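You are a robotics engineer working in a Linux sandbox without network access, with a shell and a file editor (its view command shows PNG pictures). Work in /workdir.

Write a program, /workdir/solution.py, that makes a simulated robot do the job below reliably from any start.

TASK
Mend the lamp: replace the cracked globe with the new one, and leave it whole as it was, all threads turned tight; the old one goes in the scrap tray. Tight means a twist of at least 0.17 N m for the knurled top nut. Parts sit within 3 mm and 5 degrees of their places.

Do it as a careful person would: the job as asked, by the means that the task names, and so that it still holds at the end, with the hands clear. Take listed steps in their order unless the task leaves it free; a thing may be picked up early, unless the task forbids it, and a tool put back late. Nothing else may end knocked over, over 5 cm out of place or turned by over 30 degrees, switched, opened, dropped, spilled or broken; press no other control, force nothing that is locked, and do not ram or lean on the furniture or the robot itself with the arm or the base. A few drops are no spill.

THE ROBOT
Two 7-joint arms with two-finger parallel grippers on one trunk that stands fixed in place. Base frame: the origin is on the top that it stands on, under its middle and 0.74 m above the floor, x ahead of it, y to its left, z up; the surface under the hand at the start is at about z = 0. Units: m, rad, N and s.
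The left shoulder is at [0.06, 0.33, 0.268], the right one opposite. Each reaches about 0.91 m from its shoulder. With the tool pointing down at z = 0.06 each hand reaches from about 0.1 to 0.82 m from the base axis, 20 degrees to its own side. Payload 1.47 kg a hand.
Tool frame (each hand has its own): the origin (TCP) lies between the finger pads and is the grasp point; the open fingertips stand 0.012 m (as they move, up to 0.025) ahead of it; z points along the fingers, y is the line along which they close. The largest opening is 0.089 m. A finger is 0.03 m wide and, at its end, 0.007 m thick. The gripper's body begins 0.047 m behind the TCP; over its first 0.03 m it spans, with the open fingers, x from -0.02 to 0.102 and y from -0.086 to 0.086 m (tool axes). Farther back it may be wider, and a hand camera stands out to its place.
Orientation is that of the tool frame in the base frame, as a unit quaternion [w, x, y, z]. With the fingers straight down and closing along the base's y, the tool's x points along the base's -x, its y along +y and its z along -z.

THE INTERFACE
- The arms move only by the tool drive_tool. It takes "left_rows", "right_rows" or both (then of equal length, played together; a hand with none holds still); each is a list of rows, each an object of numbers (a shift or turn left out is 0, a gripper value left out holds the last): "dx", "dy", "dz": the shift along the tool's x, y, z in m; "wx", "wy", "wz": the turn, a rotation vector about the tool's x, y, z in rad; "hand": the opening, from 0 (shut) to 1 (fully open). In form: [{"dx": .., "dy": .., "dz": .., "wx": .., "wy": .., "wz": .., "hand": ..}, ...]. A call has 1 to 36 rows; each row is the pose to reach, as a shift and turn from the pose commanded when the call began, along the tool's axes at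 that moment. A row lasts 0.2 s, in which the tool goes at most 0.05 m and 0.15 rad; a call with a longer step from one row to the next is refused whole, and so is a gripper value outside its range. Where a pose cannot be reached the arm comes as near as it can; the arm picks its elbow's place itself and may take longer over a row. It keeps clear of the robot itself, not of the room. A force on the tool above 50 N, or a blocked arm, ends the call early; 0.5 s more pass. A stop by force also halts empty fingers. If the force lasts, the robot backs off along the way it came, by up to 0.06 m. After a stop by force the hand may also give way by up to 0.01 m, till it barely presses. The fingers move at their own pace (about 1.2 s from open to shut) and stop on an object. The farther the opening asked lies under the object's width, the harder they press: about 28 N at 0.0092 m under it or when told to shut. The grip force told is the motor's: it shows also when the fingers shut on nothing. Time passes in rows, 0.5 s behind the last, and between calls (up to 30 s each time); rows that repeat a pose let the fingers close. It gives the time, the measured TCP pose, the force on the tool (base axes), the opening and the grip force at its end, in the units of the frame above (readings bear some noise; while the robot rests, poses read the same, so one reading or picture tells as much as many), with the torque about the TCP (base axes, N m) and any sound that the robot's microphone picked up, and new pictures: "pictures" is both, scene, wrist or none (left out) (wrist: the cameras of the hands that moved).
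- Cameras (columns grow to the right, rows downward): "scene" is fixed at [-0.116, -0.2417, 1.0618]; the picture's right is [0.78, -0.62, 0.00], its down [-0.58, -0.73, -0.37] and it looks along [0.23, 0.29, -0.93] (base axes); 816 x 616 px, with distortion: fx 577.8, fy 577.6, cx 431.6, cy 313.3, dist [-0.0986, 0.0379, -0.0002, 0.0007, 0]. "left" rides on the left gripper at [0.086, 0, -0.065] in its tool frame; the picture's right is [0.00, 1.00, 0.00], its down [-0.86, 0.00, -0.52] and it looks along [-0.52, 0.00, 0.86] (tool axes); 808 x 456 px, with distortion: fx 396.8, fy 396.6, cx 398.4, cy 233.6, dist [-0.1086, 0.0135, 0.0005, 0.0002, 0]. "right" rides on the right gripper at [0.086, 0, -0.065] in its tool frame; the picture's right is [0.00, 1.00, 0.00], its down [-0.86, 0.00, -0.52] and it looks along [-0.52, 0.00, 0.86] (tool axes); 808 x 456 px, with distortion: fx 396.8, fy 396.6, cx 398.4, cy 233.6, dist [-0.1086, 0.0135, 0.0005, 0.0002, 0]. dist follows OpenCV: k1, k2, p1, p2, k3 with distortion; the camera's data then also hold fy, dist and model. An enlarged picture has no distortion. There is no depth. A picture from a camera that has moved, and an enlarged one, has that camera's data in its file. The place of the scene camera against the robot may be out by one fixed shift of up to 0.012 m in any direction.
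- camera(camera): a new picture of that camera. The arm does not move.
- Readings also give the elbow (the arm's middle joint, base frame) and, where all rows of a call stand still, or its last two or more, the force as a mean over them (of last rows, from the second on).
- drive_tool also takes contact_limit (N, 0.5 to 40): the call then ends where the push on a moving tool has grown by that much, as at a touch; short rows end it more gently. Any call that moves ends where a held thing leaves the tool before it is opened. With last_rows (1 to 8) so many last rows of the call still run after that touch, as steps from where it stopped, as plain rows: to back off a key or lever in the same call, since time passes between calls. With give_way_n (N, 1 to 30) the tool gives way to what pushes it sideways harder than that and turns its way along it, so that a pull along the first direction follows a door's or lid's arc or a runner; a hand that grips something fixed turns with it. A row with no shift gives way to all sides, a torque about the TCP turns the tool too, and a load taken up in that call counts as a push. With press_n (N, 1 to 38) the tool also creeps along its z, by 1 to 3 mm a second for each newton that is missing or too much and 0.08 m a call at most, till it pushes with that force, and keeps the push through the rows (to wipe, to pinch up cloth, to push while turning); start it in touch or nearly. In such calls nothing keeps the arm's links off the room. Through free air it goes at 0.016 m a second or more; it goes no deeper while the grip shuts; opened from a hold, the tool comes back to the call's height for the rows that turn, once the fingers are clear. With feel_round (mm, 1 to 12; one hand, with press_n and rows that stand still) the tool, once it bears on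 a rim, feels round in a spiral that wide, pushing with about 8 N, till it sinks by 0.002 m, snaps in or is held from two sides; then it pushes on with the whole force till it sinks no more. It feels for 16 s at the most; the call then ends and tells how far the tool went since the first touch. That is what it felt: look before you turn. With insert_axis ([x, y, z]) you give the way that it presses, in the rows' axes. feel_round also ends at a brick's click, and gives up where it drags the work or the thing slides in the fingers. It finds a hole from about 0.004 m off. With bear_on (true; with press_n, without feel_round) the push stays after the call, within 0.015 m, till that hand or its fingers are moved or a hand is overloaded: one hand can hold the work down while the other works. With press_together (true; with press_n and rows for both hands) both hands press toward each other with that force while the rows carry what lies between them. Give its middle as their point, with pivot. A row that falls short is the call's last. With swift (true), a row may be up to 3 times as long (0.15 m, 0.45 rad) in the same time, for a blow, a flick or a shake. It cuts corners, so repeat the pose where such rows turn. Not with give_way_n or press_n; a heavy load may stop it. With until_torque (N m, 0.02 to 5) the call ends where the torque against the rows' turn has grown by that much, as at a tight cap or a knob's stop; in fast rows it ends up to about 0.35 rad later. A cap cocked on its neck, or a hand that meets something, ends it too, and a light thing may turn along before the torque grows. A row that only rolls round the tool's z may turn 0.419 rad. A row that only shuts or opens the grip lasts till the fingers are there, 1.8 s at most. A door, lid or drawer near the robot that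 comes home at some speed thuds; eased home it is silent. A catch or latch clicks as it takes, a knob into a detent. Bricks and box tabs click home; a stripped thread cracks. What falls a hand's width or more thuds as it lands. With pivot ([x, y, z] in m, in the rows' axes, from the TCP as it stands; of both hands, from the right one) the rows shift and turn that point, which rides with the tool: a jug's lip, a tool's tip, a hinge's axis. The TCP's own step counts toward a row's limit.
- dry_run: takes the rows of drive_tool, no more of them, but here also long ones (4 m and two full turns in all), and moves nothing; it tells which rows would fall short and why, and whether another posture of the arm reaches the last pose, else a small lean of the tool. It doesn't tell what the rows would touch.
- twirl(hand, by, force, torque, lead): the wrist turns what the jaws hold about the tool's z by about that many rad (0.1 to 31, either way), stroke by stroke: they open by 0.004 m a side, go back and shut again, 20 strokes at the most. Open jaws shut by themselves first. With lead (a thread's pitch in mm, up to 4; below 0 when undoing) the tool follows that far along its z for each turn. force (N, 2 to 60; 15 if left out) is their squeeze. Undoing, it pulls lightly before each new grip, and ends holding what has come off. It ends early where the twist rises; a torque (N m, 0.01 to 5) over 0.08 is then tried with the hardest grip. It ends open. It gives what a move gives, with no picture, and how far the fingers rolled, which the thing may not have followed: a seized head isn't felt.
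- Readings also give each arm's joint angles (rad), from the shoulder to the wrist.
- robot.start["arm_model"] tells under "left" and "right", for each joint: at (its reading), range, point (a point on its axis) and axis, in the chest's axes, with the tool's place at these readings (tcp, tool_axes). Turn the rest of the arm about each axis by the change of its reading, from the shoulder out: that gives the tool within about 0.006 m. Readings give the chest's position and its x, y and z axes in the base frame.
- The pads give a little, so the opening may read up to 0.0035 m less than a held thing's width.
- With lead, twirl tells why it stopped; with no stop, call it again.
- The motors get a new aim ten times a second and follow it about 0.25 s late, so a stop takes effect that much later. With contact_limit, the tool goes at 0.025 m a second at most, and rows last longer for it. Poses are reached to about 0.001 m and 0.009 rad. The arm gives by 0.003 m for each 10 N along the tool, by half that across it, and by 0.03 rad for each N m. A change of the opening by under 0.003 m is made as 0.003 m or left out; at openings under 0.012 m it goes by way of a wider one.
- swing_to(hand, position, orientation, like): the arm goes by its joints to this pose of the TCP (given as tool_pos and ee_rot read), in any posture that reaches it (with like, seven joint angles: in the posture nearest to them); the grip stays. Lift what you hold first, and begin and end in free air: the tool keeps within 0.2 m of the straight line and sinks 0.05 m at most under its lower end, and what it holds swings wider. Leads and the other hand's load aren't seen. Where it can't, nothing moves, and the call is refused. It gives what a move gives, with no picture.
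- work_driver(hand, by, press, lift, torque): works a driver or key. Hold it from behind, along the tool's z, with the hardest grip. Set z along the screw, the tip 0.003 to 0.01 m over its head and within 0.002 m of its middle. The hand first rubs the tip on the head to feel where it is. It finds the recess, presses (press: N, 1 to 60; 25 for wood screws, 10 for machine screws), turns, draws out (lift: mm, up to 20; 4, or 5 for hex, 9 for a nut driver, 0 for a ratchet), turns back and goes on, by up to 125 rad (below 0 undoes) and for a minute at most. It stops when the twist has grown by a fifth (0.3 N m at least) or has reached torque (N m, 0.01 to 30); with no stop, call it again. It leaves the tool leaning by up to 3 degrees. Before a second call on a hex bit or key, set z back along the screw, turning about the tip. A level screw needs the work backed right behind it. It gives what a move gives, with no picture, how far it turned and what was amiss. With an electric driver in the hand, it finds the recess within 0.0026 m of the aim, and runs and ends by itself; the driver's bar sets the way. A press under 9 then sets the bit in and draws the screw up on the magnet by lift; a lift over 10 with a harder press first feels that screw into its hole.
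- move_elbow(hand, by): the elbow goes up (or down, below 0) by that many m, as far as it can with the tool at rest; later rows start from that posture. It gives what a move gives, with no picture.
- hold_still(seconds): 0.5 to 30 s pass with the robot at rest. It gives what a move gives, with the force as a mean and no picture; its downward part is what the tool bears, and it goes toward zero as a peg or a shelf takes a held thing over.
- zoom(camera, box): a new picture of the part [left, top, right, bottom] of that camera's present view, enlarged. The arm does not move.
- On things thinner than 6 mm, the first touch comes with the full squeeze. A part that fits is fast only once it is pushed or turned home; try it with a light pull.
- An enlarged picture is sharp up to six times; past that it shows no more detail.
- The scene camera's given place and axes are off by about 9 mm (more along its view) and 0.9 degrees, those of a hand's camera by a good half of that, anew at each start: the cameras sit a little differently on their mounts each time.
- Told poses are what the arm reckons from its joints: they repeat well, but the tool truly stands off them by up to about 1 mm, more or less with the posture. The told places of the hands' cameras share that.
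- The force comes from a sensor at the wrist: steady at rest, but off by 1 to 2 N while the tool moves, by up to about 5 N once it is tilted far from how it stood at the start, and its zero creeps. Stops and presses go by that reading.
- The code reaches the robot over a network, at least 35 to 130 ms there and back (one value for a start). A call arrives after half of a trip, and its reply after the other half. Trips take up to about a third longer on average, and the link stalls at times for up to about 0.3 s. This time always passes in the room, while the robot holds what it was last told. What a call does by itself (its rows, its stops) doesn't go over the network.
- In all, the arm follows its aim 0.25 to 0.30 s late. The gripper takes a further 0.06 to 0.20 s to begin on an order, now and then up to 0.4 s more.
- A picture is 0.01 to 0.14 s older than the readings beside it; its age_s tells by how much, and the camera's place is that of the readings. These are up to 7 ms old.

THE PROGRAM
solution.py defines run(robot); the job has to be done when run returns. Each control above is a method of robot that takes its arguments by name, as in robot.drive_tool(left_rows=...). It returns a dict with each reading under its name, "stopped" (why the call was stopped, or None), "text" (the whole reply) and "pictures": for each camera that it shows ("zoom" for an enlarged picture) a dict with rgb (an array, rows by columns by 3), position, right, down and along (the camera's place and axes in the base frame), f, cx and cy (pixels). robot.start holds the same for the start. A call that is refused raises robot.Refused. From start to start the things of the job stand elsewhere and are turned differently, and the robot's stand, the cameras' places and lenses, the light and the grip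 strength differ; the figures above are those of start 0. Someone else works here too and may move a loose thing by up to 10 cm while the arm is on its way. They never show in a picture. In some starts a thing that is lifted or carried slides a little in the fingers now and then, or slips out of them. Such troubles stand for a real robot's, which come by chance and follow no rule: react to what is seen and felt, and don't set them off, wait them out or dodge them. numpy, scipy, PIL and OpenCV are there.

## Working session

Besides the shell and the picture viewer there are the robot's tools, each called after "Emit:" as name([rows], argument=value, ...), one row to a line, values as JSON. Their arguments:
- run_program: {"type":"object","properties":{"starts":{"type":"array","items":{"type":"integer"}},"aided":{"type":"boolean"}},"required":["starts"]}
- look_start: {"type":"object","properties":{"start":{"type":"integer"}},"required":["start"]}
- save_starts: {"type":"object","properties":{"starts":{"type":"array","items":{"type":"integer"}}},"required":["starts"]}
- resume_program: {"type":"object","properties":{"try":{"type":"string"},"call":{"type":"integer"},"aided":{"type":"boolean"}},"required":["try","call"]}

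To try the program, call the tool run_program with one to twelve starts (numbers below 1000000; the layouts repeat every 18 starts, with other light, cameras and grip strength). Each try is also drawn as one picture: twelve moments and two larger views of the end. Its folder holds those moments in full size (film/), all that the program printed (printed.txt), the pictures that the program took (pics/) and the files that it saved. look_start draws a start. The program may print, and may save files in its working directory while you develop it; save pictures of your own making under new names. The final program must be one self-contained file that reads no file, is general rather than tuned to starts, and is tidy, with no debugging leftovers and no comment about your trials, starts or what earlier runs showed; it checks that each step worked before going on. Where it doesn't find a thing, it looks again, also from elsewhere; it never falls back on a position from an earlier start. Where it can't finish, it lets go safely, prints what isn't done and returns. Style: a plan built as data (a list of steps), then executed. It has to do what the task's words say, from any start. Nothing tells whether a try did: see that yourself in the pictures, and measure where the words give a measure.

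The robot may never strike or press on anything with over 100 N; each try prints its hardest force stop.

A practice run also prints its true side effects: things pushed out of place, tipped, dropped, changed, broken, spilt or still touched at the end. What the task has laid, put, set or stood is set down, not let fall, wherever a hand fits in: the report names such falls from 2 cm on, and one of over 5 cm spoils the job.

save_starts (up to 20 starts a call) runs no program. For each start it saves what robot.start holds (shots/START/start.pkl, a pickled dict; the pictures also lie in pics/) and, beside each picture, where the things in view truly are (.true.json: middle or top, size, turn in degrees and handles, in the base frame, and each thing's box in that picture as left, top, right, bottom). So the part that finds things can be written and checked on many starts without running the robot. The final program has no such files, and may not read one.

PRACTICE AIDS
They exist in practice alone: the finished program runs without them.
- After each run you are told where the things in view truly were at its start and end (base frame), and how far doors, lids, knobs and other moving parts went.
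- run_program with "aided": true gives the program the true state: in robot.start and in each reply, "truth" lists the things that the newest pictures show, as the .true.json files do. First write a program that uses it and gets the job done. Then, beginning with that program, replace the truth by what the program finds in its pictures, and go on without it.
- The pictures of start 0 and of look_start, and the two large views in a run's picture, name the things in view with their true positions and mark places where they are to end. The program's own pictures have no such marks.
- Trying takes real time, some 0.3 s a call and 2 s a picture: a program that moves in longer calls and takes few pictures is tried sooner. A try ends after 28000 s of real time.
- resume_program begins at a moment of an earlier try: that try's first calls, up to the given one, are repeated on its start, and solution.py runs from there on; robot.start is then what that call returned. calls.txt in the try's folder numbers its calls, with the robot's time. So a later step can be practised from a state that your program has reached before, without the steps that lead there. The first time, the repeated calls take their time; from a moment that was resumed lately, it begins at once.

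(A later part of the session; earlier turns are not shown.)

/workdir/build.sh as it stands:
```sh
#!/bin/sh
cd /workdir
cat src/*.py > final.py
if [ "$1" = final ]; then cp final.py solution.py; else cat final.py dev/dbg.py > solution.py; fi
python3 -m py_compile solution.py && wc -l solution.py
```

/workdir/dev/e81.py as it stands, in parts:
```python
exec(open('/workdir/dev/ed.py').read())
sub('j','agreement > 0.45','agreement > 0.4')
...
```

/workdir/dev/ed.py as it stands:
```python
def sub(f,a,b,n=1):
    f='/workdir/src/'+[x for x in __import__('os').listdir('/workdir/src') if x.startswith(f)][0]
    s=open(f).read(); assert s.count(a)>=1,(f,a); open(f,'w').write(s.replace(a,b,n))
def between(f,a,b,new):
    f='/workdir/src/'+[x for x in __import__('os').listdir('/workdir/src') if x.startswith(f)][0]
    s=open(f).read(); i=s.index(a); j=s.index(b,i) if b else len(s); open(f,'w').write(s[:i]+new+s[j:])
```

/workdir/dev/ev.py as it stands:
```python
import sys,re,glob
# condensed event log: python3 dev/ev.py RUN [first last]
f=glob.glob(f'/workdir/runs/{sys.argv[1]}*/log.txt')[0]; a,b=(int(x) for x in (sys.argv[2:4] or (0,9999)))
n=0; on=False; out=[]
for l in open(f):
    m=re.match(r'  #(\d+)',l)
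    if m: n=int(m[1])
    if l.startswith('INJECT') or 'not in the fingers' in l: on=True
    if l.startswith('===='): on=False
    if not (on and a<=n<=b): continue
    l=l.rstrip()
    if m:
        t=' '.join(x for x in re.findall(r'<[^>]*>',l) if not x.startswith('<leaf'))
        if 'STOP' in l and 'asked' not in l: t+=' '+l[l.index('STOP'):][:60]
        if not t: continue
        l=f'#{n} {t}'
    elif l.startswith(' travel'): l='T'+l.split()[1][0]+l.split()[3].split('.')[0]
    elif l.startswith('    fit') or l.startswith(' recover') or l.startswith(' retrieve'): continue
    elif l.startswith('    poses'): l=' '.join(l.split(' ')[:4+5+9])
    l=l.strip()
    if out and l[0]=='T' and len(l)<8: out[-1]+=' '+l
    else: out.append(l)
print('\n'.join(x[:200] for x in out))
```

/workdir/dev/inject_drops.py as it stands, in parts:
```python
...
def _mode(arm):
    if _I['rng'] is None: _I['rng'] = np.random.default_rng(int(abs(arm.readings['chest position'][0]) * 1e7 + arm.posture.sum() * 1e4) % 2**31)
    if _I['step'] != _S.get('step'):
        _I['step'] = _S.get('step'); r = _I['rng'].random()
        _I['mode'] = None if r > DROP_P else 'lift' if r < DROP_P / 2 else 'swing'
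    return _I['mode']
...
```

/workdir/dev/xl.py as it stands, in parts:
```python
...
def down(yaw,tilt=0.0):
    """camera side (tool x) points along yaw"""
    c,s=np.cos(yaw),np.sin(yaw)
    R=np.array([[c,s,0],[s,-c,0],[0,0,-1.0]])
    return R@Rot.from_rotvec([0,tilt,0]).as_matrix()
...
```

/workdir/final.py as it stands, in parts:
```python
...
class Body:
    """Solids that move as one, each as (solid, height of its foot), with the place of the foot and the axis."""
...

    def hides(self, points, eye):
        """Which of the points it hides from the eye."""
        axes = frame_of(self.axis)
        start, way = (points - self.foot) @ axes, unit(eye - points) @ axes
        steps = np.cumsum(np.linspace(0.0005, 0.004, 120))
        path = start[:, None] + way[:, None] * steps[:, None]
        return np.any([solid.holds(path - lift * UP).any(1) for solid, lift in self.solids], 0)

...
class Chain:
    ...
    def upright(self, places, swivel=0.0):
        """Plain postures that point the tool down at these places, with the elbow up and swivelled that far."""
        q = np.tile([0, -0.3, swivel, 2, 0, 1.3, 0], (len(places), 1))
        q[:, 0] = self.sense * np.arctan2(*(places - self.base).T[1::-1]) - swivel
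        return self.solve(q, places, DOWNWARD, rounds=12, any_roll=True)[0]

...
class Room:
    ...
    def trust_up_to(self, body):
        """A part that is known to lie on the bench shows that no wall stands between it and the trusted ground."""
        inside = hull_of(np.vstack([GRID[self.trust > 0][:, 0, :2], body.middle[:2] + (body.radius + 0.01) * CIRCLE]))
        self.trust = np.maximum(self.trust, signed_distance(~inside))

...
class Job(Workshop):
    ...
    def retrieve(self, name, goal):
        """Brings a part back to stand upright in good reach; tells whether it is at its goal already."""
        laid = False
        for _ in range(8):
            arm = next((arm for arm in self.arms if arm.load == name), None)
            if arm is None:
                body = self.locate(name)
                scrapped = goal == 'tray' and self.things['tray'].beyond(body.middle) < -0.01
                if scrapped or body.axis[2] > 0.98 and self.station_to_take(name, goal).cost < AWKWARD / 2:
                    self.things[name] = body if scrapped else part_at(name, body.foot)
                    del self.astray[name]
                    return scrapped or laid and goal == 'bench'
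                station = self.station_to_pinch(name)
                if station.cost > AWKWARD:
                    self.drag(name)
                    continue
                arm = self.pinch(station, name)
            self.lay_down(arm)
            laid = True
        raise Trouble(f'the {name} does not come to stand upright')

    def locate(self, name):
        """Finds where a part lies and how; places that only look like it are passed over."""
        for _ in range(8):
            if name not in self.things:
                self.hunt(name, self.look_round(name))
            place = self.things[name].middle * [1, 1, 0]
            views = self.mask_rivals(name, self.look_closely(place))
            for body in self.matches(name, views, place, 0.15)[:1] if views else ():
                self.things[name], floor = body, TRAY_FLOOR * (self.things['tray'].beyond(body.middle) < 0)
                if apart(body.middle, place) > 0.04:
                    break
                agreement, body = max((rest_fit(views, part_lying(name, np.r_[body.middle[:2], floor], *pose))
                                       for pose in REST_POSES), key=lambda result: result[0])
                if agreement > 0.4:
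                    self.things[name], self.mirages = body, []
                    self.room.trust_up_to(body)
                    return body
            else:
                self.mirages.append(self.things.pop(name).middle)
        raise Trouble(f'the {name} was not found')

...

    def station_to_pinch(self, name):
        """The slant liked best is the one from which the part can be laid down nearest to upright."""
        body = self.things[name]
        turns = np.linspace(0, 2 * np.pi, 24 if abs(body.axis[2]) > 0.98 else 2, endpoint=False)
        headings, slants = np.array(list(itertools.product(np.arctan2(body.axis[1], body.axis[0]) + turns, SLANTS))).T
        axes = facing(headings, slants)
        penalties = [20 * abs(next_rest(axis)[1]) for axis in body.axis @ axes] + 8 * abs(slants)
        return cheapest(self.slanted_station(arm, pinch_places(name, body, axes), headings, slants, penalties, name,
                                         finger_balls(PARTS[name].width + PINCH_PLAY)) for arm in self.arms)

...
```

```bash
cd /workdir && sed -n 292,322p runs/048_start1060/log.txt | cut -c1-250; python3 dev/ev.py 048_start60 | cut -c1-170 | tail -22; grep -n -B6 "not in the fingers" runs/048_start60/log.txt | cut -c1-330;  grep -n -B3 "took another\|refused a move" runs/048_start60/log.txt | cut -c1-330
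```

```text
  #217 camera {'camera': 'right'}
    fit old v[24] foot[215.1 253.8 4.0] d[-1.1 1.5 -0.0] tilt[0 -0] found 0.83
==== step 6 fit the new globe at call 217
 take left cost 25.1 new globe
 travel left cost 25.1
 go_round right 
  #218 t391 r swing  p[387.5 133.3 399.3] e[-1.0 0.9 -0.7] r[2 6 1] w88.8/0 F[0.2 0.2 0.0] T-0.01 q[1.17 0.43 -0.34 0.99 0.15 1.74 0.86]
  #219 t394 r swing  p[247.5 -120.1 467.5] e[0.3 0.4 0.3] r[-0 2 -2] w88.8/0 F[0.2 -0.2 0.0] T0.00 q[1.88 -0.71 -0.53 1.80 -0.36 1.95 1.19]
  #220 t396 r swing  p[48.9 -160.2 550.4] e[-0.4 -0.2 0.4] r[-2 -1 3] w88.8/0 F[0.2 0.0 0.3] T0.00 q[2.48 -0.72 -0.26 1.58 -0.22 2.26 0.95] like[2.57 -0.74 -0.28 1.57 -0.25 2.27 1.02]
  #221 t397 r swing  p[-180.5 -185.7 549.6] e[-0.7 -0.1 -0.4] r[-1 -7 2] w88.8/0 F[0.2 0.0 -0.1] T0.00 q[2.54 -0.36 0.04 1.42 0.01 2.09 0.82] like[2.60 -0.37 -0.00 1.42 -0.00 2.09 0.84]
  #222 t399 l swing  p[55.8 -205.5 340.2] e[0.3 -0.0 0.2] r[5 3 -1] w67.6/0 F[0.2 -0.2 0.2] T0.00 q[1.59 0.21 -0.01 1.46 0.00 1.48 2.44] like[1.68 0.21 -0.12 1.47 0.02 1.47 2.42]
  #223 camera {'camera': 'left'}
    fit new v[25] foot[58.3 -204.1 0.0] d[2.8 1.4 0.0] tilt[-0 -0] found 0.98
  #224 t402 l rows6 wz-0.00  p[57.9 -204.3 120.1] e[-0.4 -0.2 0.1] r[3 -3 -2] w88.4/0 F[-0.2 0.0 0.4] T0.02 q[1.20 0.36 0.41 1.93 -0.19 0.89 2.56]
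  #225 camera {'camera': 'left'}
    fit new v[26] foot[58.5 -204.6 0.0] d[0.2 -0.5 0.0] tilt[-0 -0] found 0.89
  #226 t404 l rows7 wz0.00 {'contact': 5} p[58.6 -204.7 88.7] e[0.1 -0.1 0.7] r[1 -2 -1] w88.4/0 F[0.1 -0.1 0.3] T0.01 q[1.21 0.42 0.40 1.95 -0.22 0.81 2.58]
  #227 t406 l rows1 wz0.00  p[58.5 -204.6 88.7] e[-0.0 -0.0 0.7] r[1 -2 -1] w57.2/27 F[-0.1 -0.3 0.3] T0.01 q[1.21 0.42 0.40 1.95 -0.22 0.81 2.58]
  #228 t407 l rows7 wz0.00  p[58.2 -204.8 141.0] e[-0.3 -0.2 -199.0] r[1 -2 -1] w57.2/27 F[-0.3 0.0 -0.9] T0.00 q[1.19 0.33 0.42 1.90 -0.17 0.94 2.55] <new [58 -205 93] y71 t0> left hand out of reach, approached as far as the arm can: row 2 (row 2: t
fit the new globe: the left arm fell short
 recover
  #229 t408 l rows5 wz0.00  p[58.1 -204.8 140.7] e[-0.1 0.0 -199.3] r[0 0 0] w57.2/27 F[0.0 0.1 -0.7] T0.00 q[1.19 0.33 0.42 1.90 -0.17 0.94 2.55] left hand out of reach, approached as far as the arm can: row 1 (row 1: the arm would meet the other ar
 travel left cost 22.1
   REFUSED swing_to it found no way there; nothing moved
  #229 t408 l swing  p[58.1 -204.8 140.7] e[11.7 -321.1 -409.3] r[1 -2 -344] w57.2/27 F[0.0 0.1 -0.7] T0.00 q[1.19 0.33 0.42 1.90 -0.17 0.94 2.55] like[1.68 -0.55 -0.02 1.54 -0.01 2.15 2.86] left hand out of reach, approached as far as the arm can: r
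  #230 t413 l swing  p[51.5 -109.6 379.3] e[-0.2 -0.2 0.2] r[0 1 -5] w57.2/27 F[0.1 -0.1 -0.5] T0.00 q[1.38 -0.11 0.25 1.72 -0.08 1.54 2.69] like[1.44 -0.11 0.20 1.72 -0.09 1.54 2.71] <new [57 -109 331] y83 t6>
  #231 t416 l swing  p[46.1 115.9 550.3] e[-0.3 -0.4 0.3] r[4 1 2] w57.2/27 F[0.0 -0.3 -0.8] T0.00 q[1.56 -0.54 0.03 1.54 0.02 2.15 2.81] like[1.68 -0.55 -0.02 1.54 -0.01 2.15 2.86] <new [46 116 502] y91 t0>
  #232 t418 l swing  p[129.6 -49.0 340.9] e[-0.4 0.5 0.9] r[-2 -1 0] w57.2/27 F[-0.1 0.1 -0.7] T0.00 q[1.23 -0.32 0.14 2.04 0.04 1.42 1.99] <new [129 -49 292] y58 t0>
 put_on_lamp left
  #233 t419 l rows1 wz0.00  p[106.2 -66.6 333.0] e[-0.4 0.1 0.5] r[1 -2 0] w57.2/28 F[0.0 0.3 -0.9] T0.01 q[1.24 -0.27 0.18 2.02 0.05 1.40 2.05] <new [106 -67 285] y58 t0>
  #234 camera {'camera': 'left'}
poses new v[54, 55, 56] 0.77@[185 -73 29]t90h-180 0.77@[185 -73 29]t90h0 0.77@[185 -73 29]t90h0
pinch right cost 35.4 new globe Tr35
#389 <new [186 -72 29] y-90 t90>
#390 <new [206 -72 96] y-90 t90>
#391 <new [206 -73 272] y-90 t90>
#392 <new [211 -72 280] y-95 t107>
#393 <new [211 -73 329] y-95 t107>
lay_down right Tr6
#394 <new [286 165 280] y-95 t107>
#395 <new [282 165 271] y-90 t90>
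#396 <new [281 165 94] y-90 t90>
#397 <new [263 166 28] y-90 t90>
#398 <new [263 169 29] y-90 t90>
locate new globe Tr1 Tr4 Tr73
go_round left
REFUSED swing_to it found no way there; nothing moved
REFUSED swing_to it found no way there; nothing moved
REFUSED swing_to it found no way there; nothing moved
REFUSED swing_to it found no way there; nothing moved
fit the new globe: the right arm refused a move: it found no way there; nothing moved
Not done: fit the new globe; put the shade back; put the cowl back; start the top nut on its thread; run the top nut down; turn the top nut tight; take the hands clear an
real 1198 cpu 138 sim 829.4 pics 59 MB 409
273-  #203 t364 r rows6 wz0.00  p[256.4 -8.7 120.0] e[-0.4 0.3 0.0] r[-2 -2 0] w88.8/0 F[0.0 0.1 -0.3] T-0.01 q[0.85 -0.14 0.17 2.53 0.03 0.75 0.78]
274-  #204 camera {'camera': 'right'}
275-    fit new v[23] foot[257.3 -9.0 0.0] d[0.5 -0.0 0.0] tilt[0 0] found 0.92
276-  #205 t366 r rows7 wz0.00 {'contact': 5} p[257.2 -8.7 87.8] e[-0.1 0.3 -0.2] r[-4 -0 0] w88.8/0 F[0.1 0.0 -0.3] T0.00 q[0.85 -0.06 0.17 2.56 0.01 0.64 0.79]
277-  #206 t368 r rows1 wz0.00  p[257.2 -8.6 88.0] e[-0.1 0.4 0.0] r[-4 -2 0] w55.9/27 F[0.0 0.3 -0.2] T0.00 q[0.85 -0.06 0.17 2.56 0.01 0.64 0.79]
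278-  #207 t370 r rows7 wz0.00  p[257.2 -9.2 240.4] e[-0.1 -0.2 -99.6] r[-2 -0 0] w15.5/1 F[-0.1 0.3 -0.5] T0.00 q[0.89 -0.32 0.12 2.33 0.04 1.13 0.76] STOP stopped in row 5 (right hand): the held thing left the tool; the commanded pose is now the measured one <new [240 63 29] y-167 t90>
279:fit the new globe: the new globe is not in the fingers
487- locate new globe
488- travel right cost 1.5
489-  #332 t657 r swing  p[294.7 92.8 290.2] e[0.1 -0.5 0.2] r[0 -2 -2] w72.5/0 F[-0.2 0.2 -0.1] T0.00 q[0.40 0.02 0.67 1.84 -0.02 1.28 1.08] like[1.07 0.02 -0.00 1.84 0.00 1.28 1.07]
490:fit the new globe: the right arm took another posture than planned
--
617-  #415 t828 r swing  p[223.6 250.7 309.2] e[-0.3 0.7 0.3] r[0 -0 -4] w72.5/0 F[0.0 0.1 0.0] T0.01 q[1.24 0.47 0.09 1.18 -0.04 1.49 -0.75] like[1.30 0.47 -0.00 1.18 0.00 1.49 -0.78]
618-   REFUSED swing_to it found no way there; nothing moved
619-  #415 t828 r swing  p[223.6 250.7 309.2] e[25.8 -24.6 19.2] r[-0 0 -23] w72.5/0 F[0.0 0.1 0.0] T0.01 q[1.24 0.47 0.09 1.18 -0.04 1.49 -0.75] like[1.35 0.54 -0.00 1.12 0.00 1.48 -0.75]
620:fit the new globe: the right arm refused a move: it found no way there; nothing moved
```

```bash
cd /workdir && python3 - <<'EOF'
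exec(open('/workdir/dev/ed.py').read())
sub('b','''    def hides(self, points, eye):''','''    def either_end(self):
        """The ways to take it: a plain tube is the same from both ends, so it is never upside down."""
        both = [self, Body(self.solids, self.foot + self.height * self.axis, -self.axis)]
        return [body for body in both if body.axis[2] > -0.5] if self.hollow else [self]

    def hides(self, points, eye):''')
sub('j','''                    self.things[name], self.mirages = body, []
                    self.room.trust_up_to(body)
                    return body
''','''                    self.things[name], self.mirages = body.either_end()[0], []
                    self.room.trust_up_to(body)
                    return self.things[name]
''')
sub('j','''                station = self.station_to_pinch(name)
''','''                station, self.things[name] = min(((self.station_to_pinch(name, end), end) for end in body.either_end()),
                                                 key=lambda choice: choice[0].cost)
''')
sub('j','''    def station_to_pinch(self, name):
        """The slant liked best is the one from which the part can be laid down nearest to upright."""
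        body = self.things[name]
''','''    def station_to_pinch(self, name, body):
        """The slant liked best is the one from which the part can be laid down nearest to upright."""
''')
EOF
sed -i "s/^DROP_P = .*/DROP_P = 0.5/; s/'lift' if r < DROP_P \/ 2/'lift' if r < DROP_P * 0.85/" dev/inject_drops.py; cp dev/inject_drops.py dev/inject.py; ./build.sh
```

```text
2029 solution.py
```

Emit:
run_program(starts=[72,73,77,81,84,85], aided=true)

```text
start 72: the program ran to its end; ended at 486 s after 270 calls; force stops 0; side effects: lamp globe broken; picture: runs/049_start72/film.png
truly, at the start (base frame, m): new globe middle [0.056, -0.193, 0.04], turned -172.0 degrees; lamp shade middle [0.13, -0.05, 0.179], turned -90.0 degrees; vent cowl middle [0.13, -0.05, 0.207], turned -90.0 degrees; knurled top nut middle [0.13, -0.05, 0.224], turned -90.0 degrees; cracked globe middle [0.13, -0.05, 0.134], turned -90.0 degrees; scrap tray top [0.231, 0.236, 0.004], turned -117.0 degrees; lamp leaflet middle [0.466, 0.205, 0.133], turned -90.0 degrees; lamp tank middle [0.13, -0.05, 0.112], turned -90.0 degrees
truly, at the end (base frame, m): new globe middle [8.167, 11.118, -60.723], turned 47.0 degrees; lamp shade middle [0.29, -0.152, 0.022], turned -78.0 degrees; vent cowl middle [0.23, 0.075, 0.007], turned -26.0 degrees; knurled top nut middle [0.32, -0.031, 0.01], turned -34.0 degrees; cracked globe middle [0.224, 0.241, 0.044], turned -14.0 degrees; scrap tray top [0.231, 0.236, 0.004], turned -117.0 degrees; lamp leaflet middle [0.466, 0.205, 0.133], turned -90.0 degrees
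 the new globe is not in the fingers
fit the new globe: the right camera is set
fit the new globe: no clear way was found
fit the new globe: no clear way was found
fit the new globe: no clear way was found
fit the new globe: no clear way was found
Traceback (most recent call last):
  File "solution.py", line 2027, in run
    _run(proxy)
    ~~~~^^^^^^^
  File "solution.py", line 1906, in run
    if not attempt(job, *entry):
           ~~~~~~~^^^^^^^^^^^^^
  File "solution.py", line 1895, in attempt
    step(job, *arguments)
    ~~~~^^^^^^^^^^^^^^^^^
  File "solution.py", line 2010, in g
    return step(job, *a)
  File "solution.py", line 1320, in carry
    if name in self.astray and self.retrieve(name, goal):
                               ~~~~~~~~~~~~~^^^^^^^^^^^^
  File "solution.py", line 1986, in g
    return f(self, *a, **k)
  File "solution.py", line 1694, in retrieve
    body = self.locate(name)
  File "solution.py", line 1986, in g
    return f(self, *a, **k)
  File "solution.py", line 1716, in locate
    views = self.mask_rivals(name, self.look_closely(place))
                                   ~~~~~~~~~~~~~~~~~^^^^^^^
  File "solution.py", line 1745, in look_closely
    self.travel(station)
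    ~~~~~~~~~~~^^^^^^^^^
  File "solution.py", line 1986, in g
    return f(self, *a, **k)
  File "solution.py", line 1192, in travel
    arm.swing(posture)
    ~~~~~~~~~^^^^^^^^^
  File "<string>", line 31, in _iswing
  File "solution.py", line 957, in swing
    self.call('swing_to', hand=self.side, position=places[last].tolist(), orientation=quaternion.tolist(),
    ~~~~~~~~~^^^^^^^^^^^^^^^^^^^^^^^^^^^^^^^^^^^^^^^^^^^^^^^^^^^^^^^^^^^^^^^^^^^^^^^^^^^^^^^^^^^^^^^^^^^^^
  File "solution.py", line 1946, in _dcall
    try: return _call(self, control, way, **kw)
                ~~~~~^^^^^^^^^^^^^^^^^^^^^^^^^^
  File "solution.py", line 870, in call
    reply = getattr(self.robot, control)(**arguments)
  File "solution.py", line 1939, in f
    _S['n'] += 1; _S['t'] = rep.get('time', _S['t']); _S['last'] = s.truth(rep)
                                                                   ~~~~~~~^^^^^
  File "solution.py", line 1930, in truth
    if t['centre'][2] < -0.2: raise RuntimeError('DEV: a part has left the bench')
                              ^^^^^^^^^^^^^^^^^^^^^^^^^^^^^^^^^^^^^^^^^^^^^^^^^^^^
RuntimeError: DEV: a part has left the bench

real 914 cpu 94 sim 486.2 pics 37 MB 414

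start 73: the program ran to its end; ended at 739 s after 462 calls; force stops 0; side effects: none; picture: runs/049_start73/film.png
truly, at the start (base frame, m): new globe middle [0.28, -0.021, 0.04], turned 173.0 degrees; lamp shade middle [0.438, -0.198, 0.179], turned 135.0 degrees; vent cowl middle [0.438, -0.198, 0.207], turned 135.0 degrees; knurled top nut middle [0.438, -0.198, 0.224], turned 135.0 degrees; cracked globe middle [0.438, -0.198, 0.134], turned 135.0 degrees; scrap tray top [0.656, -0.302, 0.004], turned 162.0 degrees; lamp leaflet middle [0.44, -0.611, 0.133], turned 152.0 degrees; lamp tank middle [0.438, -0.198, 0.112], turned 135.0 degrees
truly, at the end (base frame, m): new globe middle [0.442, -0.193, 0.134], turned 135.0 degrees; lamp shade middle [0.442, -0.194, 0.178], turned 170.0 degrees; vent cowl middle [0.442, -0.194, 0.207], turned -60.0 degrees; knurled top nut middle [0.441, -0.194, 0.223], turned 78.0 degrees; cracked globe middle [0.656, -0.301, 0.044], turned 82.0 degrees; scrap tray top [0.656, -0.302, 0.004], turned 162.0 degrees; lamp tank middle [0.441, -0.194, 0.112], turned 130.0 degrees; scrap tray middle [0.656, -0.302, 0.02], turned 162.0 degrees
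find the lamp, the scrap tray and the new globe: the right camera is set
INJECT drop of top nut near [439 -197 336]
unscrew the top nut and set it aside: the top nut is not in the fingers
INJECT drop of cracked globe near [440 -196 255]
put the cracked globe in the scrap tray: the cracked globe is not in the fingers
INJECT drop of top nut near [380 -14 209]
start the top nut on its thread: the top nut is not in the fingers
The lamp is mended.
real 1462 cpu 94 sim 738.6 pics 52 MB 372

start 77: the program ran to its end; ended at 1208 s after 690 calls; force stops 0; side effects: none; picture: runs/049_start77/film.png
truly, at the start (base frame, m): new globe middle [-0.003, -0.195, 0.04], turned -37.0 degrees; lamp shade middle [0.13, -0.15, 0.179], turned -90.0 degrees; vent cowl middle [0.13, -0.15, 0.207], turned -90.0 degrees; knurled top nut middle [0.13, -0.15, 0.224], turned -90.0 degrees; scrap tray top [0.242, 0.165, 0.004], turned -79.0 degrees; lamp leaflet middle [0.511, -0.009, 0.133], turned -89.0 degrees; lamp tank middle [0.13, -0.15, 0.112], turned -90.0 degrees; scrap tray middle [0.242, 0.165, 0.02], turned -79.0 degrees
truly, at the end (base frame, m): lamp shade middle [0.128, -0.152, 0.178], turned -145.0 degrees; vent cowl middle [0.129, -0.152, 0.207], turned -76.0 degrees; knurled top nut middle [0.129, -0.151, 0.223], turned -101.0 degrees; cracked globe middle [0.24, 0.168, 0.044], turned -88.0 degrees; scrap tray top [0.242, 0.165, 0.004], turned -79.0 degrees; lamp tank middle [0.129, -0.151, 0.112], turned -99.0 degrees
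find the lamp, the scrap tray and the new globe: the left camera is set
INJECT drop of top nut near [130 -150 325]
unscrew the top nut and set it aside: the top nut is not in the fingers
INJECT drop of cowl near [130 -150 324]
set the cowl aside: the cowl is not in the fingers
INJECT drop of shade near [131 -150 297]
set the shade aside: the shade is not in the fingers
INJECT drop of cracked globe near [130 -150 339]
put the cracked globe in the scrap tray: the cracked globe is not in the fingers
INJECT drop of new globe near [-3 -195 200]
fit the new globe: the new globe is not in the fingers
fit the new globe: the right camera is set
fit the new globe: the right arm refused a move: it found no way there; nothing moved
fit the new globe: the right arm refused a move: it found no way there; nothing moved
fit the new globe: the right arm refused a move: it found no way there; nothing moved
fit the new globe: the right arm took another posture than planned
fit the new globe: the right arm was stopped: stopped in row 3 (right hand): the held thing left the tool; the commanded pose is now the measured one
INJECT drop of shade near [306 -90 191]
put the shade back: the shade is not in the fingers
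put the shade back: the right arm refused a move: it found no way there; nothing moved
INJECT drop of cowl near [290 -225 284]
put the cowl back: the cowl is not in the fingers
The lamp is mended.
real 2226 cpu 200 sim 1207.9 pics 85 MB 452

start 81: the program ran to its end; ended at 339 s after 226 calls; force stops 0; side effects: pressed on shed wall with the arm or base; picture: runs/049_start81/film.png
truly, at the start (base frame, m): new globe middle [0.391, 0.502, 0.04], turned 16.0 degrees; lamp shade middle [0.42, 0.3, 0.179], turned 90.0 degrees; vent cowl middle [0.42, 0.3, 0.207], turned 90.0 degrees; knurled top nut middle [0.42, 0.3, 0.224], turned 90.0 degrees; cracked globe middle [0.42, 0.3, 0.134], turned 90.0 degrees; scrap tray top [0.47, 0.04, 0.004], turned 128.0 degrees; lamp leaflet middle [0.218, 0.022, 0.133], turned 96.0 degrees; lamp tank middle [0.42, 0.3, 0.112], turned 90.0 degrees
truly, at the end (base frame, m): new globe middle [0.391, 0.502, 0.04], turned 16.0 degrees; lamp shade middle [0.42, 0.301, 0.179], turned 92.0 degrees; vent cowl middle [0.42, 0.301, 0.207], turned 92.0 degrees; knurled top nut middle [0.136, 0.344, 0.011], turned 85.0 degrees; cracked globe middle [0.42, 0.301, 0.134], turned 92.0 degrees; scrap tray top [0.47, 0.04, 0.004], turned 128.0 degrees; lamp tank middle [0.419, 0.301, 0.112], turned 92.0 degrees
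find the lamp, the scrap tray and the new globe: the left camera is set
INJECT drop of top nut near [419 299 314]
unscrew the top nut and set it aside: the top nut is not in the fingers
unscrew the top nut and set it aside: the left arm refused a move: it found no way there; nothing moved
unscrew the top nut and set it aside: the left arm refused a move: it found no way there; nothing moved
unscrew the top nut and set it aside: the left arm refused a move: it found no way there; nothing moved
unscrew the top nut and set it aside: the left arm was stopped: stopped (left hand): the arm was blocked (upper arm on something outside); the commanded pose is now the measured one
unscrew the top nut and set it aside: the left arm was stopped: stopped (left hand): the arm was blocked (upper arm on something outside); the commanded pose is now the measured one
unscrew the top nut and set it aside: the left arm was stopped: stopped (left hand): the arm was blocked (forearm on something outside); the commanded pose is now the measured one
unscrew the top nut and set it aside: the left arm was stopped: stopped (left hand): the arm was blocked (forearm on something outside); the commanded pose is now the measured one
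unscrew the top nut and set it aside: the left arm was stopped: stopped (left hand): the arm was blocked (forearm on something outside); the commanded pose is now the measured one
unscrew the top nut and set it aside: the left arm was stopped: stopped (left hand): the arm was blocked (forearm on something outside); the commanded pose is now the measured one
Not done: unscrew the top nut and set it aside; set the cowl aside; set the shade aside; put the cracked globe in the scrap tray; fit the new globe; put the shade back; put the cowl back; start the top nut on its thread; run the top nut down; turn the top nut tight; take the hands clear and look the lamp over
real 596 cpu 47 sim 339.1 pics 23 MB 398

start 84: the program ran to its end; ended at 979 s after 541 calls; force stops 0; side effects: none; picture: runs/049_start84/film.png
truly, at the start (base frame, m): new globe middle [0.187, 0.182, 0.04], turned 122.0 degrees; lamp shade middle [0.07, 0.15, 0.179], turned 90.0 degrees; vent cowl middle [0.07, 0.15, 0.207], turned 90.0 degrees; knurled top nut middle [0.07, 0.15, 0.224], turned 90.0 degrees; scrap tray top [0.157, -0.071, 0.004], turned 107.0 degrees
truly, at the end (base frame, m): lamp shade middle [0.067, 0.147, 0.178], turned 114.0 degrees; vent cowl middle [0.067, 0.148, 0.207], turned 173.0 degrees; knurled top nut middle [0.068, 0.147, 0.223], turned -148.0 degrees; cracked globe middle [0.157, -0.07, 0.044], turned 61.0 degrees; scrap tray top [0.157, -0.071, 0.004], turned 107.0 degrees; lamp tank middle [0.068, 0.147, 0.112], turned 89.0 degrees; lamp leaflet middle [-0.196, 0.009, 0.133], turned 93.0 degrees; scrap tray middle [0.157, -0.071, 0.02], turned 107.0 degrees
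find the lamp, the scrap tray and the new globe: the right camera is set
INJECT drop of cowl near [70 148 311]
set the cowl aside: the cowl is not in the fingers
INJECT drop of shade near [70 148 312]
set the shade aside: the shade is not in the fingers
set the shade aside: the right arm refused a move: it found no way there; nothing moved
INJECT drop of cracked globe near [69 149 255]
put the cracked globe in the scrap tray: the cracked globe is not in the fingers
INJECT drop of new globe near [186 181 201]
fit the new globe: the new globe is not in the fingers
put the shade back: the right arm refused a move: it found no way there; nothing moved
put the shade back: the right arm refused a move: it found no way there; nothing moved
put the shade back: the right arm took another posture than planned
put the cowl back: the cowl stands elsewhere
put the cowl back: the cowl stands elsewhere
INJECT drop of top nut near [260 29 276]
start the top nut on its thread: the top nut is not in the fingers
The lamp is mended.
real 1809 cpu 211 sim 978.7 pics 62 MB 386

start 85: the program ran to its end; ended at 678 s after 465 calls; force stops 0; side effects: none; picture: runs/049_start85/film.png
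truly, at the start (base frame, m): new globe middle [0.203, -0.129, 0.04], turned 165.0 degrees; lamp shade middle [0.22, -0.3, 0.179], turned 90.0 degrees; vent cowl middle [0.22, -0.3, 0.207], turned 90.0 degrees; knurled top nut middle [0.22, -0.3, 0.224], turned 90.0 degrees; cracked globe middle [0.22, -0.3, 0.134], turned 90.0 degrees; scrap tray top [0.195, -0.609, 0.004], turned 100.0 degrees; lamp tank middle [0.22, -0.3, 0.112], turned 90.0 degrees; scrap tray middle [0.195, -0.609, 0.02], turned 100.0 degrees
truly, at the end (base frame, m): new globe middle [0.203, -0.129, 0.04], turned 165.0 degrees; lamp shade middle [0.219, -0.3, 0.179], turned 91.0 degrees; vent cowl middle [0.219, -0.3, 0.207], turned 91.0 degrees; knurled top nut middle [0.219, -0.3, 0.23], turned 122.0 degrees; cracked globe middle [0.219, -0.3, 0.134], turned 91.0 degrees; scrap tray top [0.195, -0.609, 0.004], turned 100.0 degrees; lamp tank middle [0.219, -0.3, 0.112], turned 91.0 degrees
find the lamp, the scrap tray and the new globe: the left arm refused a move: it found no way there; nothing moved
find the lamp, the scrap tray and the new globe: the left arm refused a move: it found no way there; nothing moved
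find the lamp, the scrap tray and the new globe: the left camera is set
INJECT drop of top nut near [219 -301 327]
unscrew the top nut and set it aside: the top nut is not in the fingers
unscrew the top nut and set it aside: no clear way was found
unscrew the top nut and set it aside: the right arm refused a move: it found no way there; nothing moved
unscrew the top nut and set it aside: no clear way was found
unscrew the top nut and set it aside: no clear way was found
unscrew the top nut and set it aside: the left arm took another posture than planned
unscrew the top nut and set it aside: the left arm refused a move: it found no way there; nothing moved
unscrew the top nut and set it aside: the left arm refused a move: it found no way there; nothing moved
unscrew the top nut and set it aside: the left arm refused a move: it found no way there; nothing moved
unscrew the top nut and set it aside: the left arm was stopped: stopped (left hand): the arm was blocked (upper arm on something outside); the commanded pose is now the measured one
Not done: unscrew the top nut and set it aside; set the cowl aside; set the shade aside; put the cracked globe in the scrap tray; fit the new globe; put the shade back; put the cowl back; start the top nut on its thread; run the top nut down; turn the top nut tight; take the hands clear and look the lamp over
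real 1278 cpu 148 sim 678.4 pics 144 MB 458
```

```bash
cd /workdir; python3 dev/ev.py 049_start81 | cut -c1-190 | head -40; grep -n -A75 "INJECT drop" runs/049_start81/log.txt | grep -v "camera\|zoom" | cut -c1-215 | head -70
```

```text
INJECT drop of top nut near [419 299 314]
#151 <nut [261 279 29] y133 t21>
#152 <nut [136 344 11] y85 t127>
unscrew the top nut and set it aside: the top nut is not in the fingers
locate top nut
hunt top nut
search nut v[12, 13, 14] 0.2: 0.32[412 362] 0.32[422 356] 0.31[415 356] Tl62 Tl85
go_round right
search nut v[15, 16] 0.15:
hunt top nut
search nut v[17, 18, 19] 0.2: 0.25[244 152] 0.24[260 152] 0.24[253 152]
search nut v[17, 18, 19] 0.75: 0.58[118 350] 0.57[108 357] 0.56[110 350] Tl19
REFUSED swing_to it found no way there; nothing moved
REFUSED swing_to it found no way there; nothing moved
REFUSED swing_to it found no way there; nothing moved
REFUSED swing_to it found no way there; nothing moved
unscrew the top nut and set it aside: the left arm refused a move: it found no way there; nothing moved
locate top nut Tl42
REFUSED swing_to it found no way there; nothing moved
REFUSED swing_to it found no way there; nothing moved
REFUSED swing_to it found no way there; nothing moved
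REFUSED swing_to it found no way there; nothing moved
unscrew the top nut and set it aside: the left arm refused a move: it found no way there; nothing moved
locate top nut Tl49 Tl58
REFUSED swing_to it found no way there; nothing moved
REFUSED swing_to it found no way there; nothing moved
REFUSED swing_to it found no way there; nothing moved
REFUSED swing_to it found no way there; nothing moved
unscrew the top nut and set it aside: the left arm refused a move: it found no way there; nothing moved
locate top nut Tl46 Tl60
#197  STOP stopped (left hand): the arm was blocked (upper arm on
unscrew the top nut and set it aside: the left arm was stopped: stopped (left hand): the arm was blocked (upper arm on something outside); the commanded pose is now the measured one
locate top nut Tl48 Tl71
go_round right
#208  STOP stopped (left hand): the arm was blocked (upper arm on
unscrew the top nut and set it aside: the left arm was stopped: stopped (left hand): the arm was blocked (upper arm on something outside); the commanded pose is now the measured one
locate top nut Tl48
#210  STOP stopped (left hand): the arm was blocked (forearm on so
unscrew the top nut and set it aside: the left arm was stopped: stopped (left hand): the arm was blocked (forearm on something outside); the commanded pose is now the measured one
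locate top nut Tl53
180:INJECT drop of top nut near [419 299 314]
181-  #151 t222 l rows2 wz0.00  p[418.3 299.6 313.8] e[-1.1 0.1 -0.0] r[-2 -6 3] w29.6/0 F[-0.4 0.0 -0.1] T0.00 q[0.78 -0.50 -0.55 2.19 -0.26 1.39 0.22] <nut [261 279 29] y133 t21> heard: thud
182-  #152 t223 l rows1 wz0.00  p[418.4 299.5 313.9] e[0.1 -0.1 0.1] r[0 0 0] w0.0/23 F[-0.4 -0.2 -0.3] T0.01 q[0.78 -0.50 -0.55 2.19 -0.26 1.39 0.22] <nut [136 344 11] y85 t127>
183-unscrew the top nut and set it aside: the top nut is not in the fingers
184- recover
185-  #153 t225 l rows1 wz0.00  p[418.4 299.5 313.8] e[0.1 -0.1 0.0] r[0 0 0] w44.5/0 F[-0.2 -0.5 -0.3] T0.00 q[0.78 -0.50 -0.55 2.19 -0.26 1.39 0.22]
186-  #154 t226 l rows1 wz0.00  p[418.9 299.5 339.9] e[0.6 -0.1 -0.1] r[0 0 0] w44.5/0 F[-0.2 -0.1 -0.4] T-0.01 q[0.81 -0.50 -0.56 2.11 -0.26 1.46 0.22]
188-    fit nut v[11] foot[419.4 299.5 214.0] d[0.0 0.0 0.0] tilt[0 0] found 0.00
189-    fit lamp v[11] foot[419.8 299.8 -0.0] d[0.4 0.3 -0.0] tilt[0 -0] found 0.82
190-    fit nut v[11] foot[419.8 299.8 214.0] d[0.0 0.0 0.0] tilt[0 0] found 0.00
191- retrieve top nut bench
192- locate top nut
196- hunt top nut 
197-    search nut v[12, 13, 14] 0.2: 0.32[412 362] 0.32[422 356] 0.31[415 356]
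198- travel left cost 62.1
199-  #159 t231 l swing  p[420.9 489.3 289.3] e[-0.5 -0.2 -0.7] r[-1 -1 0] w44.5/0 F[-0.2 -0.3 0.1] T0.00 q[-1.12 -0.35 0.60 2.15 0.21 1.29 0.97] <leaf [223 24 133] y95 t0>
201- travel left cost 85.3
202- go_round right 
203-  #161 t234 r swing  p[51.7 -50.5 550.0] e[0.2 -0.4 -0.0] r[2 1 -0] w88.7/0 F[0.3 0.3 0.0] T-0.01 q[1.56 -0.37 0.02 1.42 0.01 2.09 -2.24]
204-  #162 t238 l swing  p[265.8 121.7 449.1] e[-0.0 0.5 -0.3] r[2 -2 -6] w44.5/0 F[-0.2 -0.6 -0.2] T0.00 q[1.24 -0.56 -0.27 1.88 -0.15 1.80 -1.80]
205-  #163 t239 l swing  p[311.4 299.1 290.0] e[-0.0 0.1 -0.0] r[-1 4 2] w44.5/0 F[0.2 -0.6 0.1] T0.01 q[0.74 -0.89 -0.42 2.50 -0.32 1.50 -2.12]
207-    search nut v[15, 16] 0.15:
211- hunt top nut 
212-    search nut v[17, 18, 19] 0.2: 0.25[244 152] 0.24[260 152] 0.24[253 152]
213-    search nut v[17, 18, 19] 0.75: 0.58[118 350] 0.57[108 357] 0.56[110 350]
214- travel left cost 19.4
215-  #168 t244 l swing  p[264.9 116.1 400.0] e[0.5 1.0 0.0] r[0 -4 -1] w44.5/0 F[-0.2 -0.3 -0.3] T0.01 q[1.11 -0.59 -0.20 2.07 -0.11 1.66 -2.11]
216-  #169 t248 l swing  p[20.5 269.7 399.6] e[0.2 0.1 -0.4] r[-3 -4 -4] w44.5/0 F[-0.2 -0.3 -0.4] T0.01 q[2.82 -1.29 -0.10 2.29 -0.12 2.13 -0.74] like[2.90 -1.30 -0.12 2.29 -0.13 2.14 -0.66]
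217-  #170 t249 l swing  p[22.7 213.7 402.4] e[-0.1 -0.3 0.3] r[4 2 0] w44.5/0 F[-0.2 -0.3 -0.1] T0.01 q[2.44 -1.15 -0.15 2.27 -0.15 2.01 0.08]
218-   REFUSED swing_to it found no way there; nothing moved
219-  #170 t249 l swing  p[22.7 213.7 402.4] e[21.7 -79.8 112.4] r[4 1 381] w44.5/0 F[-0.2 -0.3 -0.1] T0.01 q[2.44 -1.15 -0.15 2.27 -0.15 2.01 0.08] like[2.59 -1.54 -0.00 2.70 -0.00 1.97 -0.03]
220-  #171 t250 l swing  p[8.0 259.3 349.6] e[-0.7 -0.0 -0.2] r[-1 -1 -3] w44.5/0 F[-0.2 -0.2 -0.1] T0.00 q[2.43 -1.33 -0.06 2.49 -0.05 1.98 -0.05] like[2.51 -1.34 -0.08 2.49 -0.08 1.99 0.02]
221-   REFUSED swing_to it found no way there; nothing moved
222-  #171 t250 l swing  p[8.0 259.3 349.6] e[7.0 -34.2 59.6] r[3 5 172] w44.5/0 F[-0.2 -0.2 -0.1] T0.00 q[2.43 -1.33 -0.06 2.49 -0.05 1.98 -0.05] like[2.59 -1.54 -0.00 2.70 -0.00 1.97 -0.03]
223-  #172 t252 l swing  p[3.9 278.0 319.9] e[-0.5 -0.1 -0.7] r[-1 -1 -2] w44.5/0 F[-0.4 -0.5 0.1] T0.01 q[2.46 -1.44 -0.02 2.60 -0.02 1.98 -0.08] like[2.55 -1.44 -0.04 2.60 -0.04 1.98 -0.00]
224-   REFUSED swing_to it found no way there; nothing moved
225-  #172 t252 l swing  p[3.9 278.0 319.9] e[2.9 -15.5 29.9] r[1 2 82] w44.5/0 F[-0.4 -0.5 0.1] T0.01 q[2.46 -1.44 -0.02 2.60 -0.02 1.98 -0.08] like[2.59 -1.54 -0.00 2.70 -0.00 1.97 -0.03]
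226-   REFUSED swing_to it found no way there; nothing moved
227-  #172 t252 l swing  p[3.9 278.0 319.9] e[1.3 -8.2 14.4] r[0 1 41] w44.5/0 F[-0.4 -0.5 0.1] T0.01 q[2.46 -1.44 -0.02 2.60 -0.02 1.98 -0.08] like[2.57 -1.49 -0.02 2.65 -0.02 1.98 -0.02]
228-unscrew the top nut and set it aside: the left arm refused a move: it found no way there; nothing moved
229- recover
230-  #173 t252 l rows1 wz0.00  p[4.1 278.0 340.4] e[-0.3 -0.1 0.4] r[1 2 -2] w44.5/0 F[0.0 -0.3 0.1] T0.00 q[2.46 -1.39 -0.02 2.52 -0.01 2.00 -0.08]
231- retrieve top nut bench
232- locate top nut
233- travel left cost 42.7
234-  #174 t256 l swing  p[-8.7 423.5 550.4] e[-0.2 0.7 0.4] r[0 2 3] w44.5/0 F[-0.5 -0.6 0.3] T0.01 q[2.82 -0.89 0.22 1.59 0.25 2.40 -0.01] like[2.90 -0.88 0.21 1.60 0.24 2.39 0.05]
235-  #175 t259 l swing  p[136.9 215.7 560.9] e[-0.1 -0.6 -0.1] r[1 -1 2] w44.5/0 F[-0.1 -0.6 -0.3] T0.01 q[0.64 -0.66 0.20 1.52 -0.05 2.33 0.17]
236-  #176 t262 l swing  p[92.5 535.0 564.1] e[-0.5 0.3 -0.1] r[-2 -1 -1] w44.5/0 F[0.0 -0.5 -0.4] T-0.02 q[-1.29 -0.46 0.16 1.46 -0.33 2.28 0.35]
237-  #177 t264 l swing  p[-159.3 453.3 564.4] e[0.2 -0.0 -0.3] r[-3 -0 -0] w44.5/0 F[-0.2 -0.5 0.1] T0.01 q[-2.34 -0.35 0.12 1.42 -0.49 2.25 0.45] like[-2.43 -0.35 0.18 1.42 -0.47 2.24 0.42]
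238-   REFUSED swing_to it found no way there; nothing moved
239-  #177 t264 l swing  p[-159.3 453.3 564.4] e[-143.3 96.3 274.4] r[-459 144 -190] w44.5/0 F[-0.2 -0.5 0.1] T0.01 q[-2.34 -0.35 0.12 1.42 -0.49 2.25 0.45] like[-2.94 -1.50 0.04 2.70 0.04 1.94 0.22]
240-  #178 t266 l swing  p[-71.9 359.7 456.2] e[-0.1 0.1 -0.5] r[-1 -3 -3] w44.5/0 F[-0.3 -0.5 0.1] T0.01 q[-2.56 -0.92 0.05 2.06 -0.24 2.11 0.39] like[-2.64 -0.92 0.08 2.06 -0.22 2.09 0.33]
241-   REFUSED swing_to it found no way there; nothing moved
242-  #178 t266 l swing  p[-71.9 359.7 456.2] e[-55.9 2.7 166.2] r[-277 28 -114] w44.5/0 F[-0.3 -0.5 0.1] T0.01 q[-2.56 -0.92 0.05 2.06 -0.24 2.11 0.39] like[-2.94 -1.50 0.04 2.70 0.04 1.94 0.22]
243-  #179 t267 l swing  p[-34.5 348.1 377.1] e[-0.2 0.0 -0.2] r[-4 -1 0] w44.5/0 F[-0.3 -0.4 0.0] T0.02 q[-2.71 -1.20 0.04 2.38 -0.11 2.02 0.34] like[-2.79 -1.21 0.06 2.38 -0.09 2.02 0.28]
244-   REFUSED swing_to it found no way there; nothing moved
245-  #179 t267 l swing  p[-34.5 348.1 377.1] e[-18.5 -8.9 87.1] r[-150 -0 -58] w44.5/0 F[-0.3 -0.4 0.0] T0.02 q[-2.71 -1.20 0.04 2.38 -0.11 2.02 0.34] like[-2.94 -1.50 0.04 2.70 0.04 1.94 0.22]
246-  #180 t268 l swing  p[-22.2 350.8 334.0] e[-0.0 0.3 -0.2] r[-4 -1 -1] w44.5/0 F[-0.5 -0.2 -0.1] T0.02 q[-2.78 -1.35 0.03 2.54 -0.05 1.98 0.32] like[-2.86 -1.35 0.05 2.54 -0.03 1.98 0.25]
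247-   REFUSED swing_to it found no way there; nothing moved
248-  #180 t268 l swing  p[-22.2 350.8 334.0] e[-6.2 -6.2 44.0] r[-78 -4 -30] w44.5/0 F[-0.5 -0.2 -0.1] T0.02 q[-2.78 -1.35 0.03 2.54 -0.05 1.98 0.32] like[-2.94 -1.50 0.04 2.70 0.04 1.94 0.22]
249-unscrew the top nut and set it aside: the left arm refused a move: it found no way there; nothing moved
250- recover
251-  #181 t269 l rows1 wz0.00  p[-22.3 350.1 339.6] e[-0.1 -0.4 -0.4] r[3 3 -1] w44.5/0 F[0.0 -0.6 -0.2] T0.01 q[-2.74 -1.34 0.01 2.52 -0.06 1.99 0.35]
252- retrieve top nut bench
253- locate top nut
254- travel left cost 49.3
255-  #182 t272 l swing  p[293.8 551.4 439.9] e[0.8 0.1 -0.2] r[1 -1 1] w44.5/0 F[-0.4 -0.3 0.1] T0.04 q[-1.71 -0.30 0.53 1.68 0.44 2.04 0.22]
```

```bash
cd /workdir && python3 dev/ev.py 049_start85 | cut -c1-150 | head -24; grep -n -A10 "INJECT drop" runs/049_start85/log.txt | cut -c1-260;  python3 dev/ev.py 049_start72 | cut -c1-150 | tail -22
```

```text
INJECT drop of top nut near [219 -301 327]
#171 <nut [219 -300 230] y122 t0>
unscrew the top nut and set it aside: the top nut is not in the fingers
locate top nut
hunt top nut
search nut v[11, 12, 13] 0.2:
search nut v[11, 12, 13] 0.75: 0.40[-63 -528] 0.39[-56 -526] 0.38[-70 -526] Tr38
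go_round left
search nut v[14, 15, 16, 17, 18] 0.2: 0.11[256 -266] 0.10[221 -353]
search nut v[14, 15, 16, 17, 18] 0.75: 0.44[927 -576] 0.43[926 -574] 0.42[939 -573] Tr6
search nut v[19, 20, 21, 22, 23] 0.2: 0.11[190 -332]
search nut v[19, 20, 21, 22, 23] 0.75: 0.42[933 -564] 0.42[926 -562] 0.38[-243 408]
hunt top nut
search nut v[24, 25, 26] 0.2:
search nut v[24, 25, 26] 0.75: 0.39[-42 -501] 0.36[-40 -508] 0.35[-39 -501] Tr6
search nut v[27, 28, 29, 30, 31] 0.2:
search nut v[27, 28, 29, 30, 31] 0.75: 0.34[-42 -501] 0.33[-33 -510] 0.32[-40 -508] Tr7
search nut v[32, 33, 34, 35, 36] 0.2:
search nut v[32, 33, 34, 35, 36] 0.75: 0.54[927 -594] 0.54[920 -592] 0.52[933 -591] Tl14
go_round right
search nut v[37, 38, 39, 40, 41] 0.2:
search nut v[37, 38, 39, 40, 41] 0.75: 0.37[939 -507] 0.37[924 -507] 0.32[927 -510] Tr18
search nut v[42, 43, 44, 45, 46] 0.2: 0.16[238 -278] 0.15[245 -281] 0.13[239 -272]
search nut v[42, 43, 44, 45, 46] 0.75: 0.37[-72 -519] 0.34[-70 -526] 0.33[-75 -525] Tl1
229:INJECT drop of top nut near [219 -301 327]
230-  #171 t264 l rows2 wz0.00  p[218.9 -298.9 325.9] e[0.1 1.6 -0.9] r[0 0 5] w29.5/0 F[0.3 -0.1 -0.4] T0.00 q[1.26 0.93 0.29 0.36 -0.24 1.86 0.90] <nut [219 -300 230] y122 t0>
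231-  #172 t266 l rows1 wz0.00  p[217.8 -298.6 325.8] e[-1.1 0.3 -0.1] r[0 2 0] w0.0/23 F[0.3 -0.2 -0.3] T0.00 q[1.27 0.94 0.29 0.35 -0.25 1.87 0.90]
232-unscrew the top nut and set it aside: the top nut is not in the fingers
233- recover
234-  #173 t267 l rows1 wz0.00  p[217.8 -298.6 325.8] e[-1.1 0.3 -0.1] r[0 2 0] w45.2/0 F[0.2 -0.2 -0.2] T0.00 q[1.27 0.94 0.29 0.35 -0.25 1.87 0.90]
235-  #174 t268 l rows1 wz0.00  p[217.8 -298.6 325.8] e[-1.1 0.3 -10.8] r[0 2 0] w45.2/0 F[0.3 -0.2 -0.2] T0.01 q[1.27 0.94 0.29 0.35 -0.25 1.87 0.90] left hand out of reach, approached as far as the arm can: row 1 (row 1: the arm is stretched; short by 0.012 
236- retrieve top nut bench
237- locate top nut
238-  #175 camera {'camera': 'scene'}
239-  #176 camera {'camera': 'left'}Traceback (most recent call last):
  File "/workdir/dev/ev.py", line 21, in <module>
    if out and l[0]=='T' and len(l)<8: out[-1]+=' '+l
               ~^^^
IndexError: string index out of range
```

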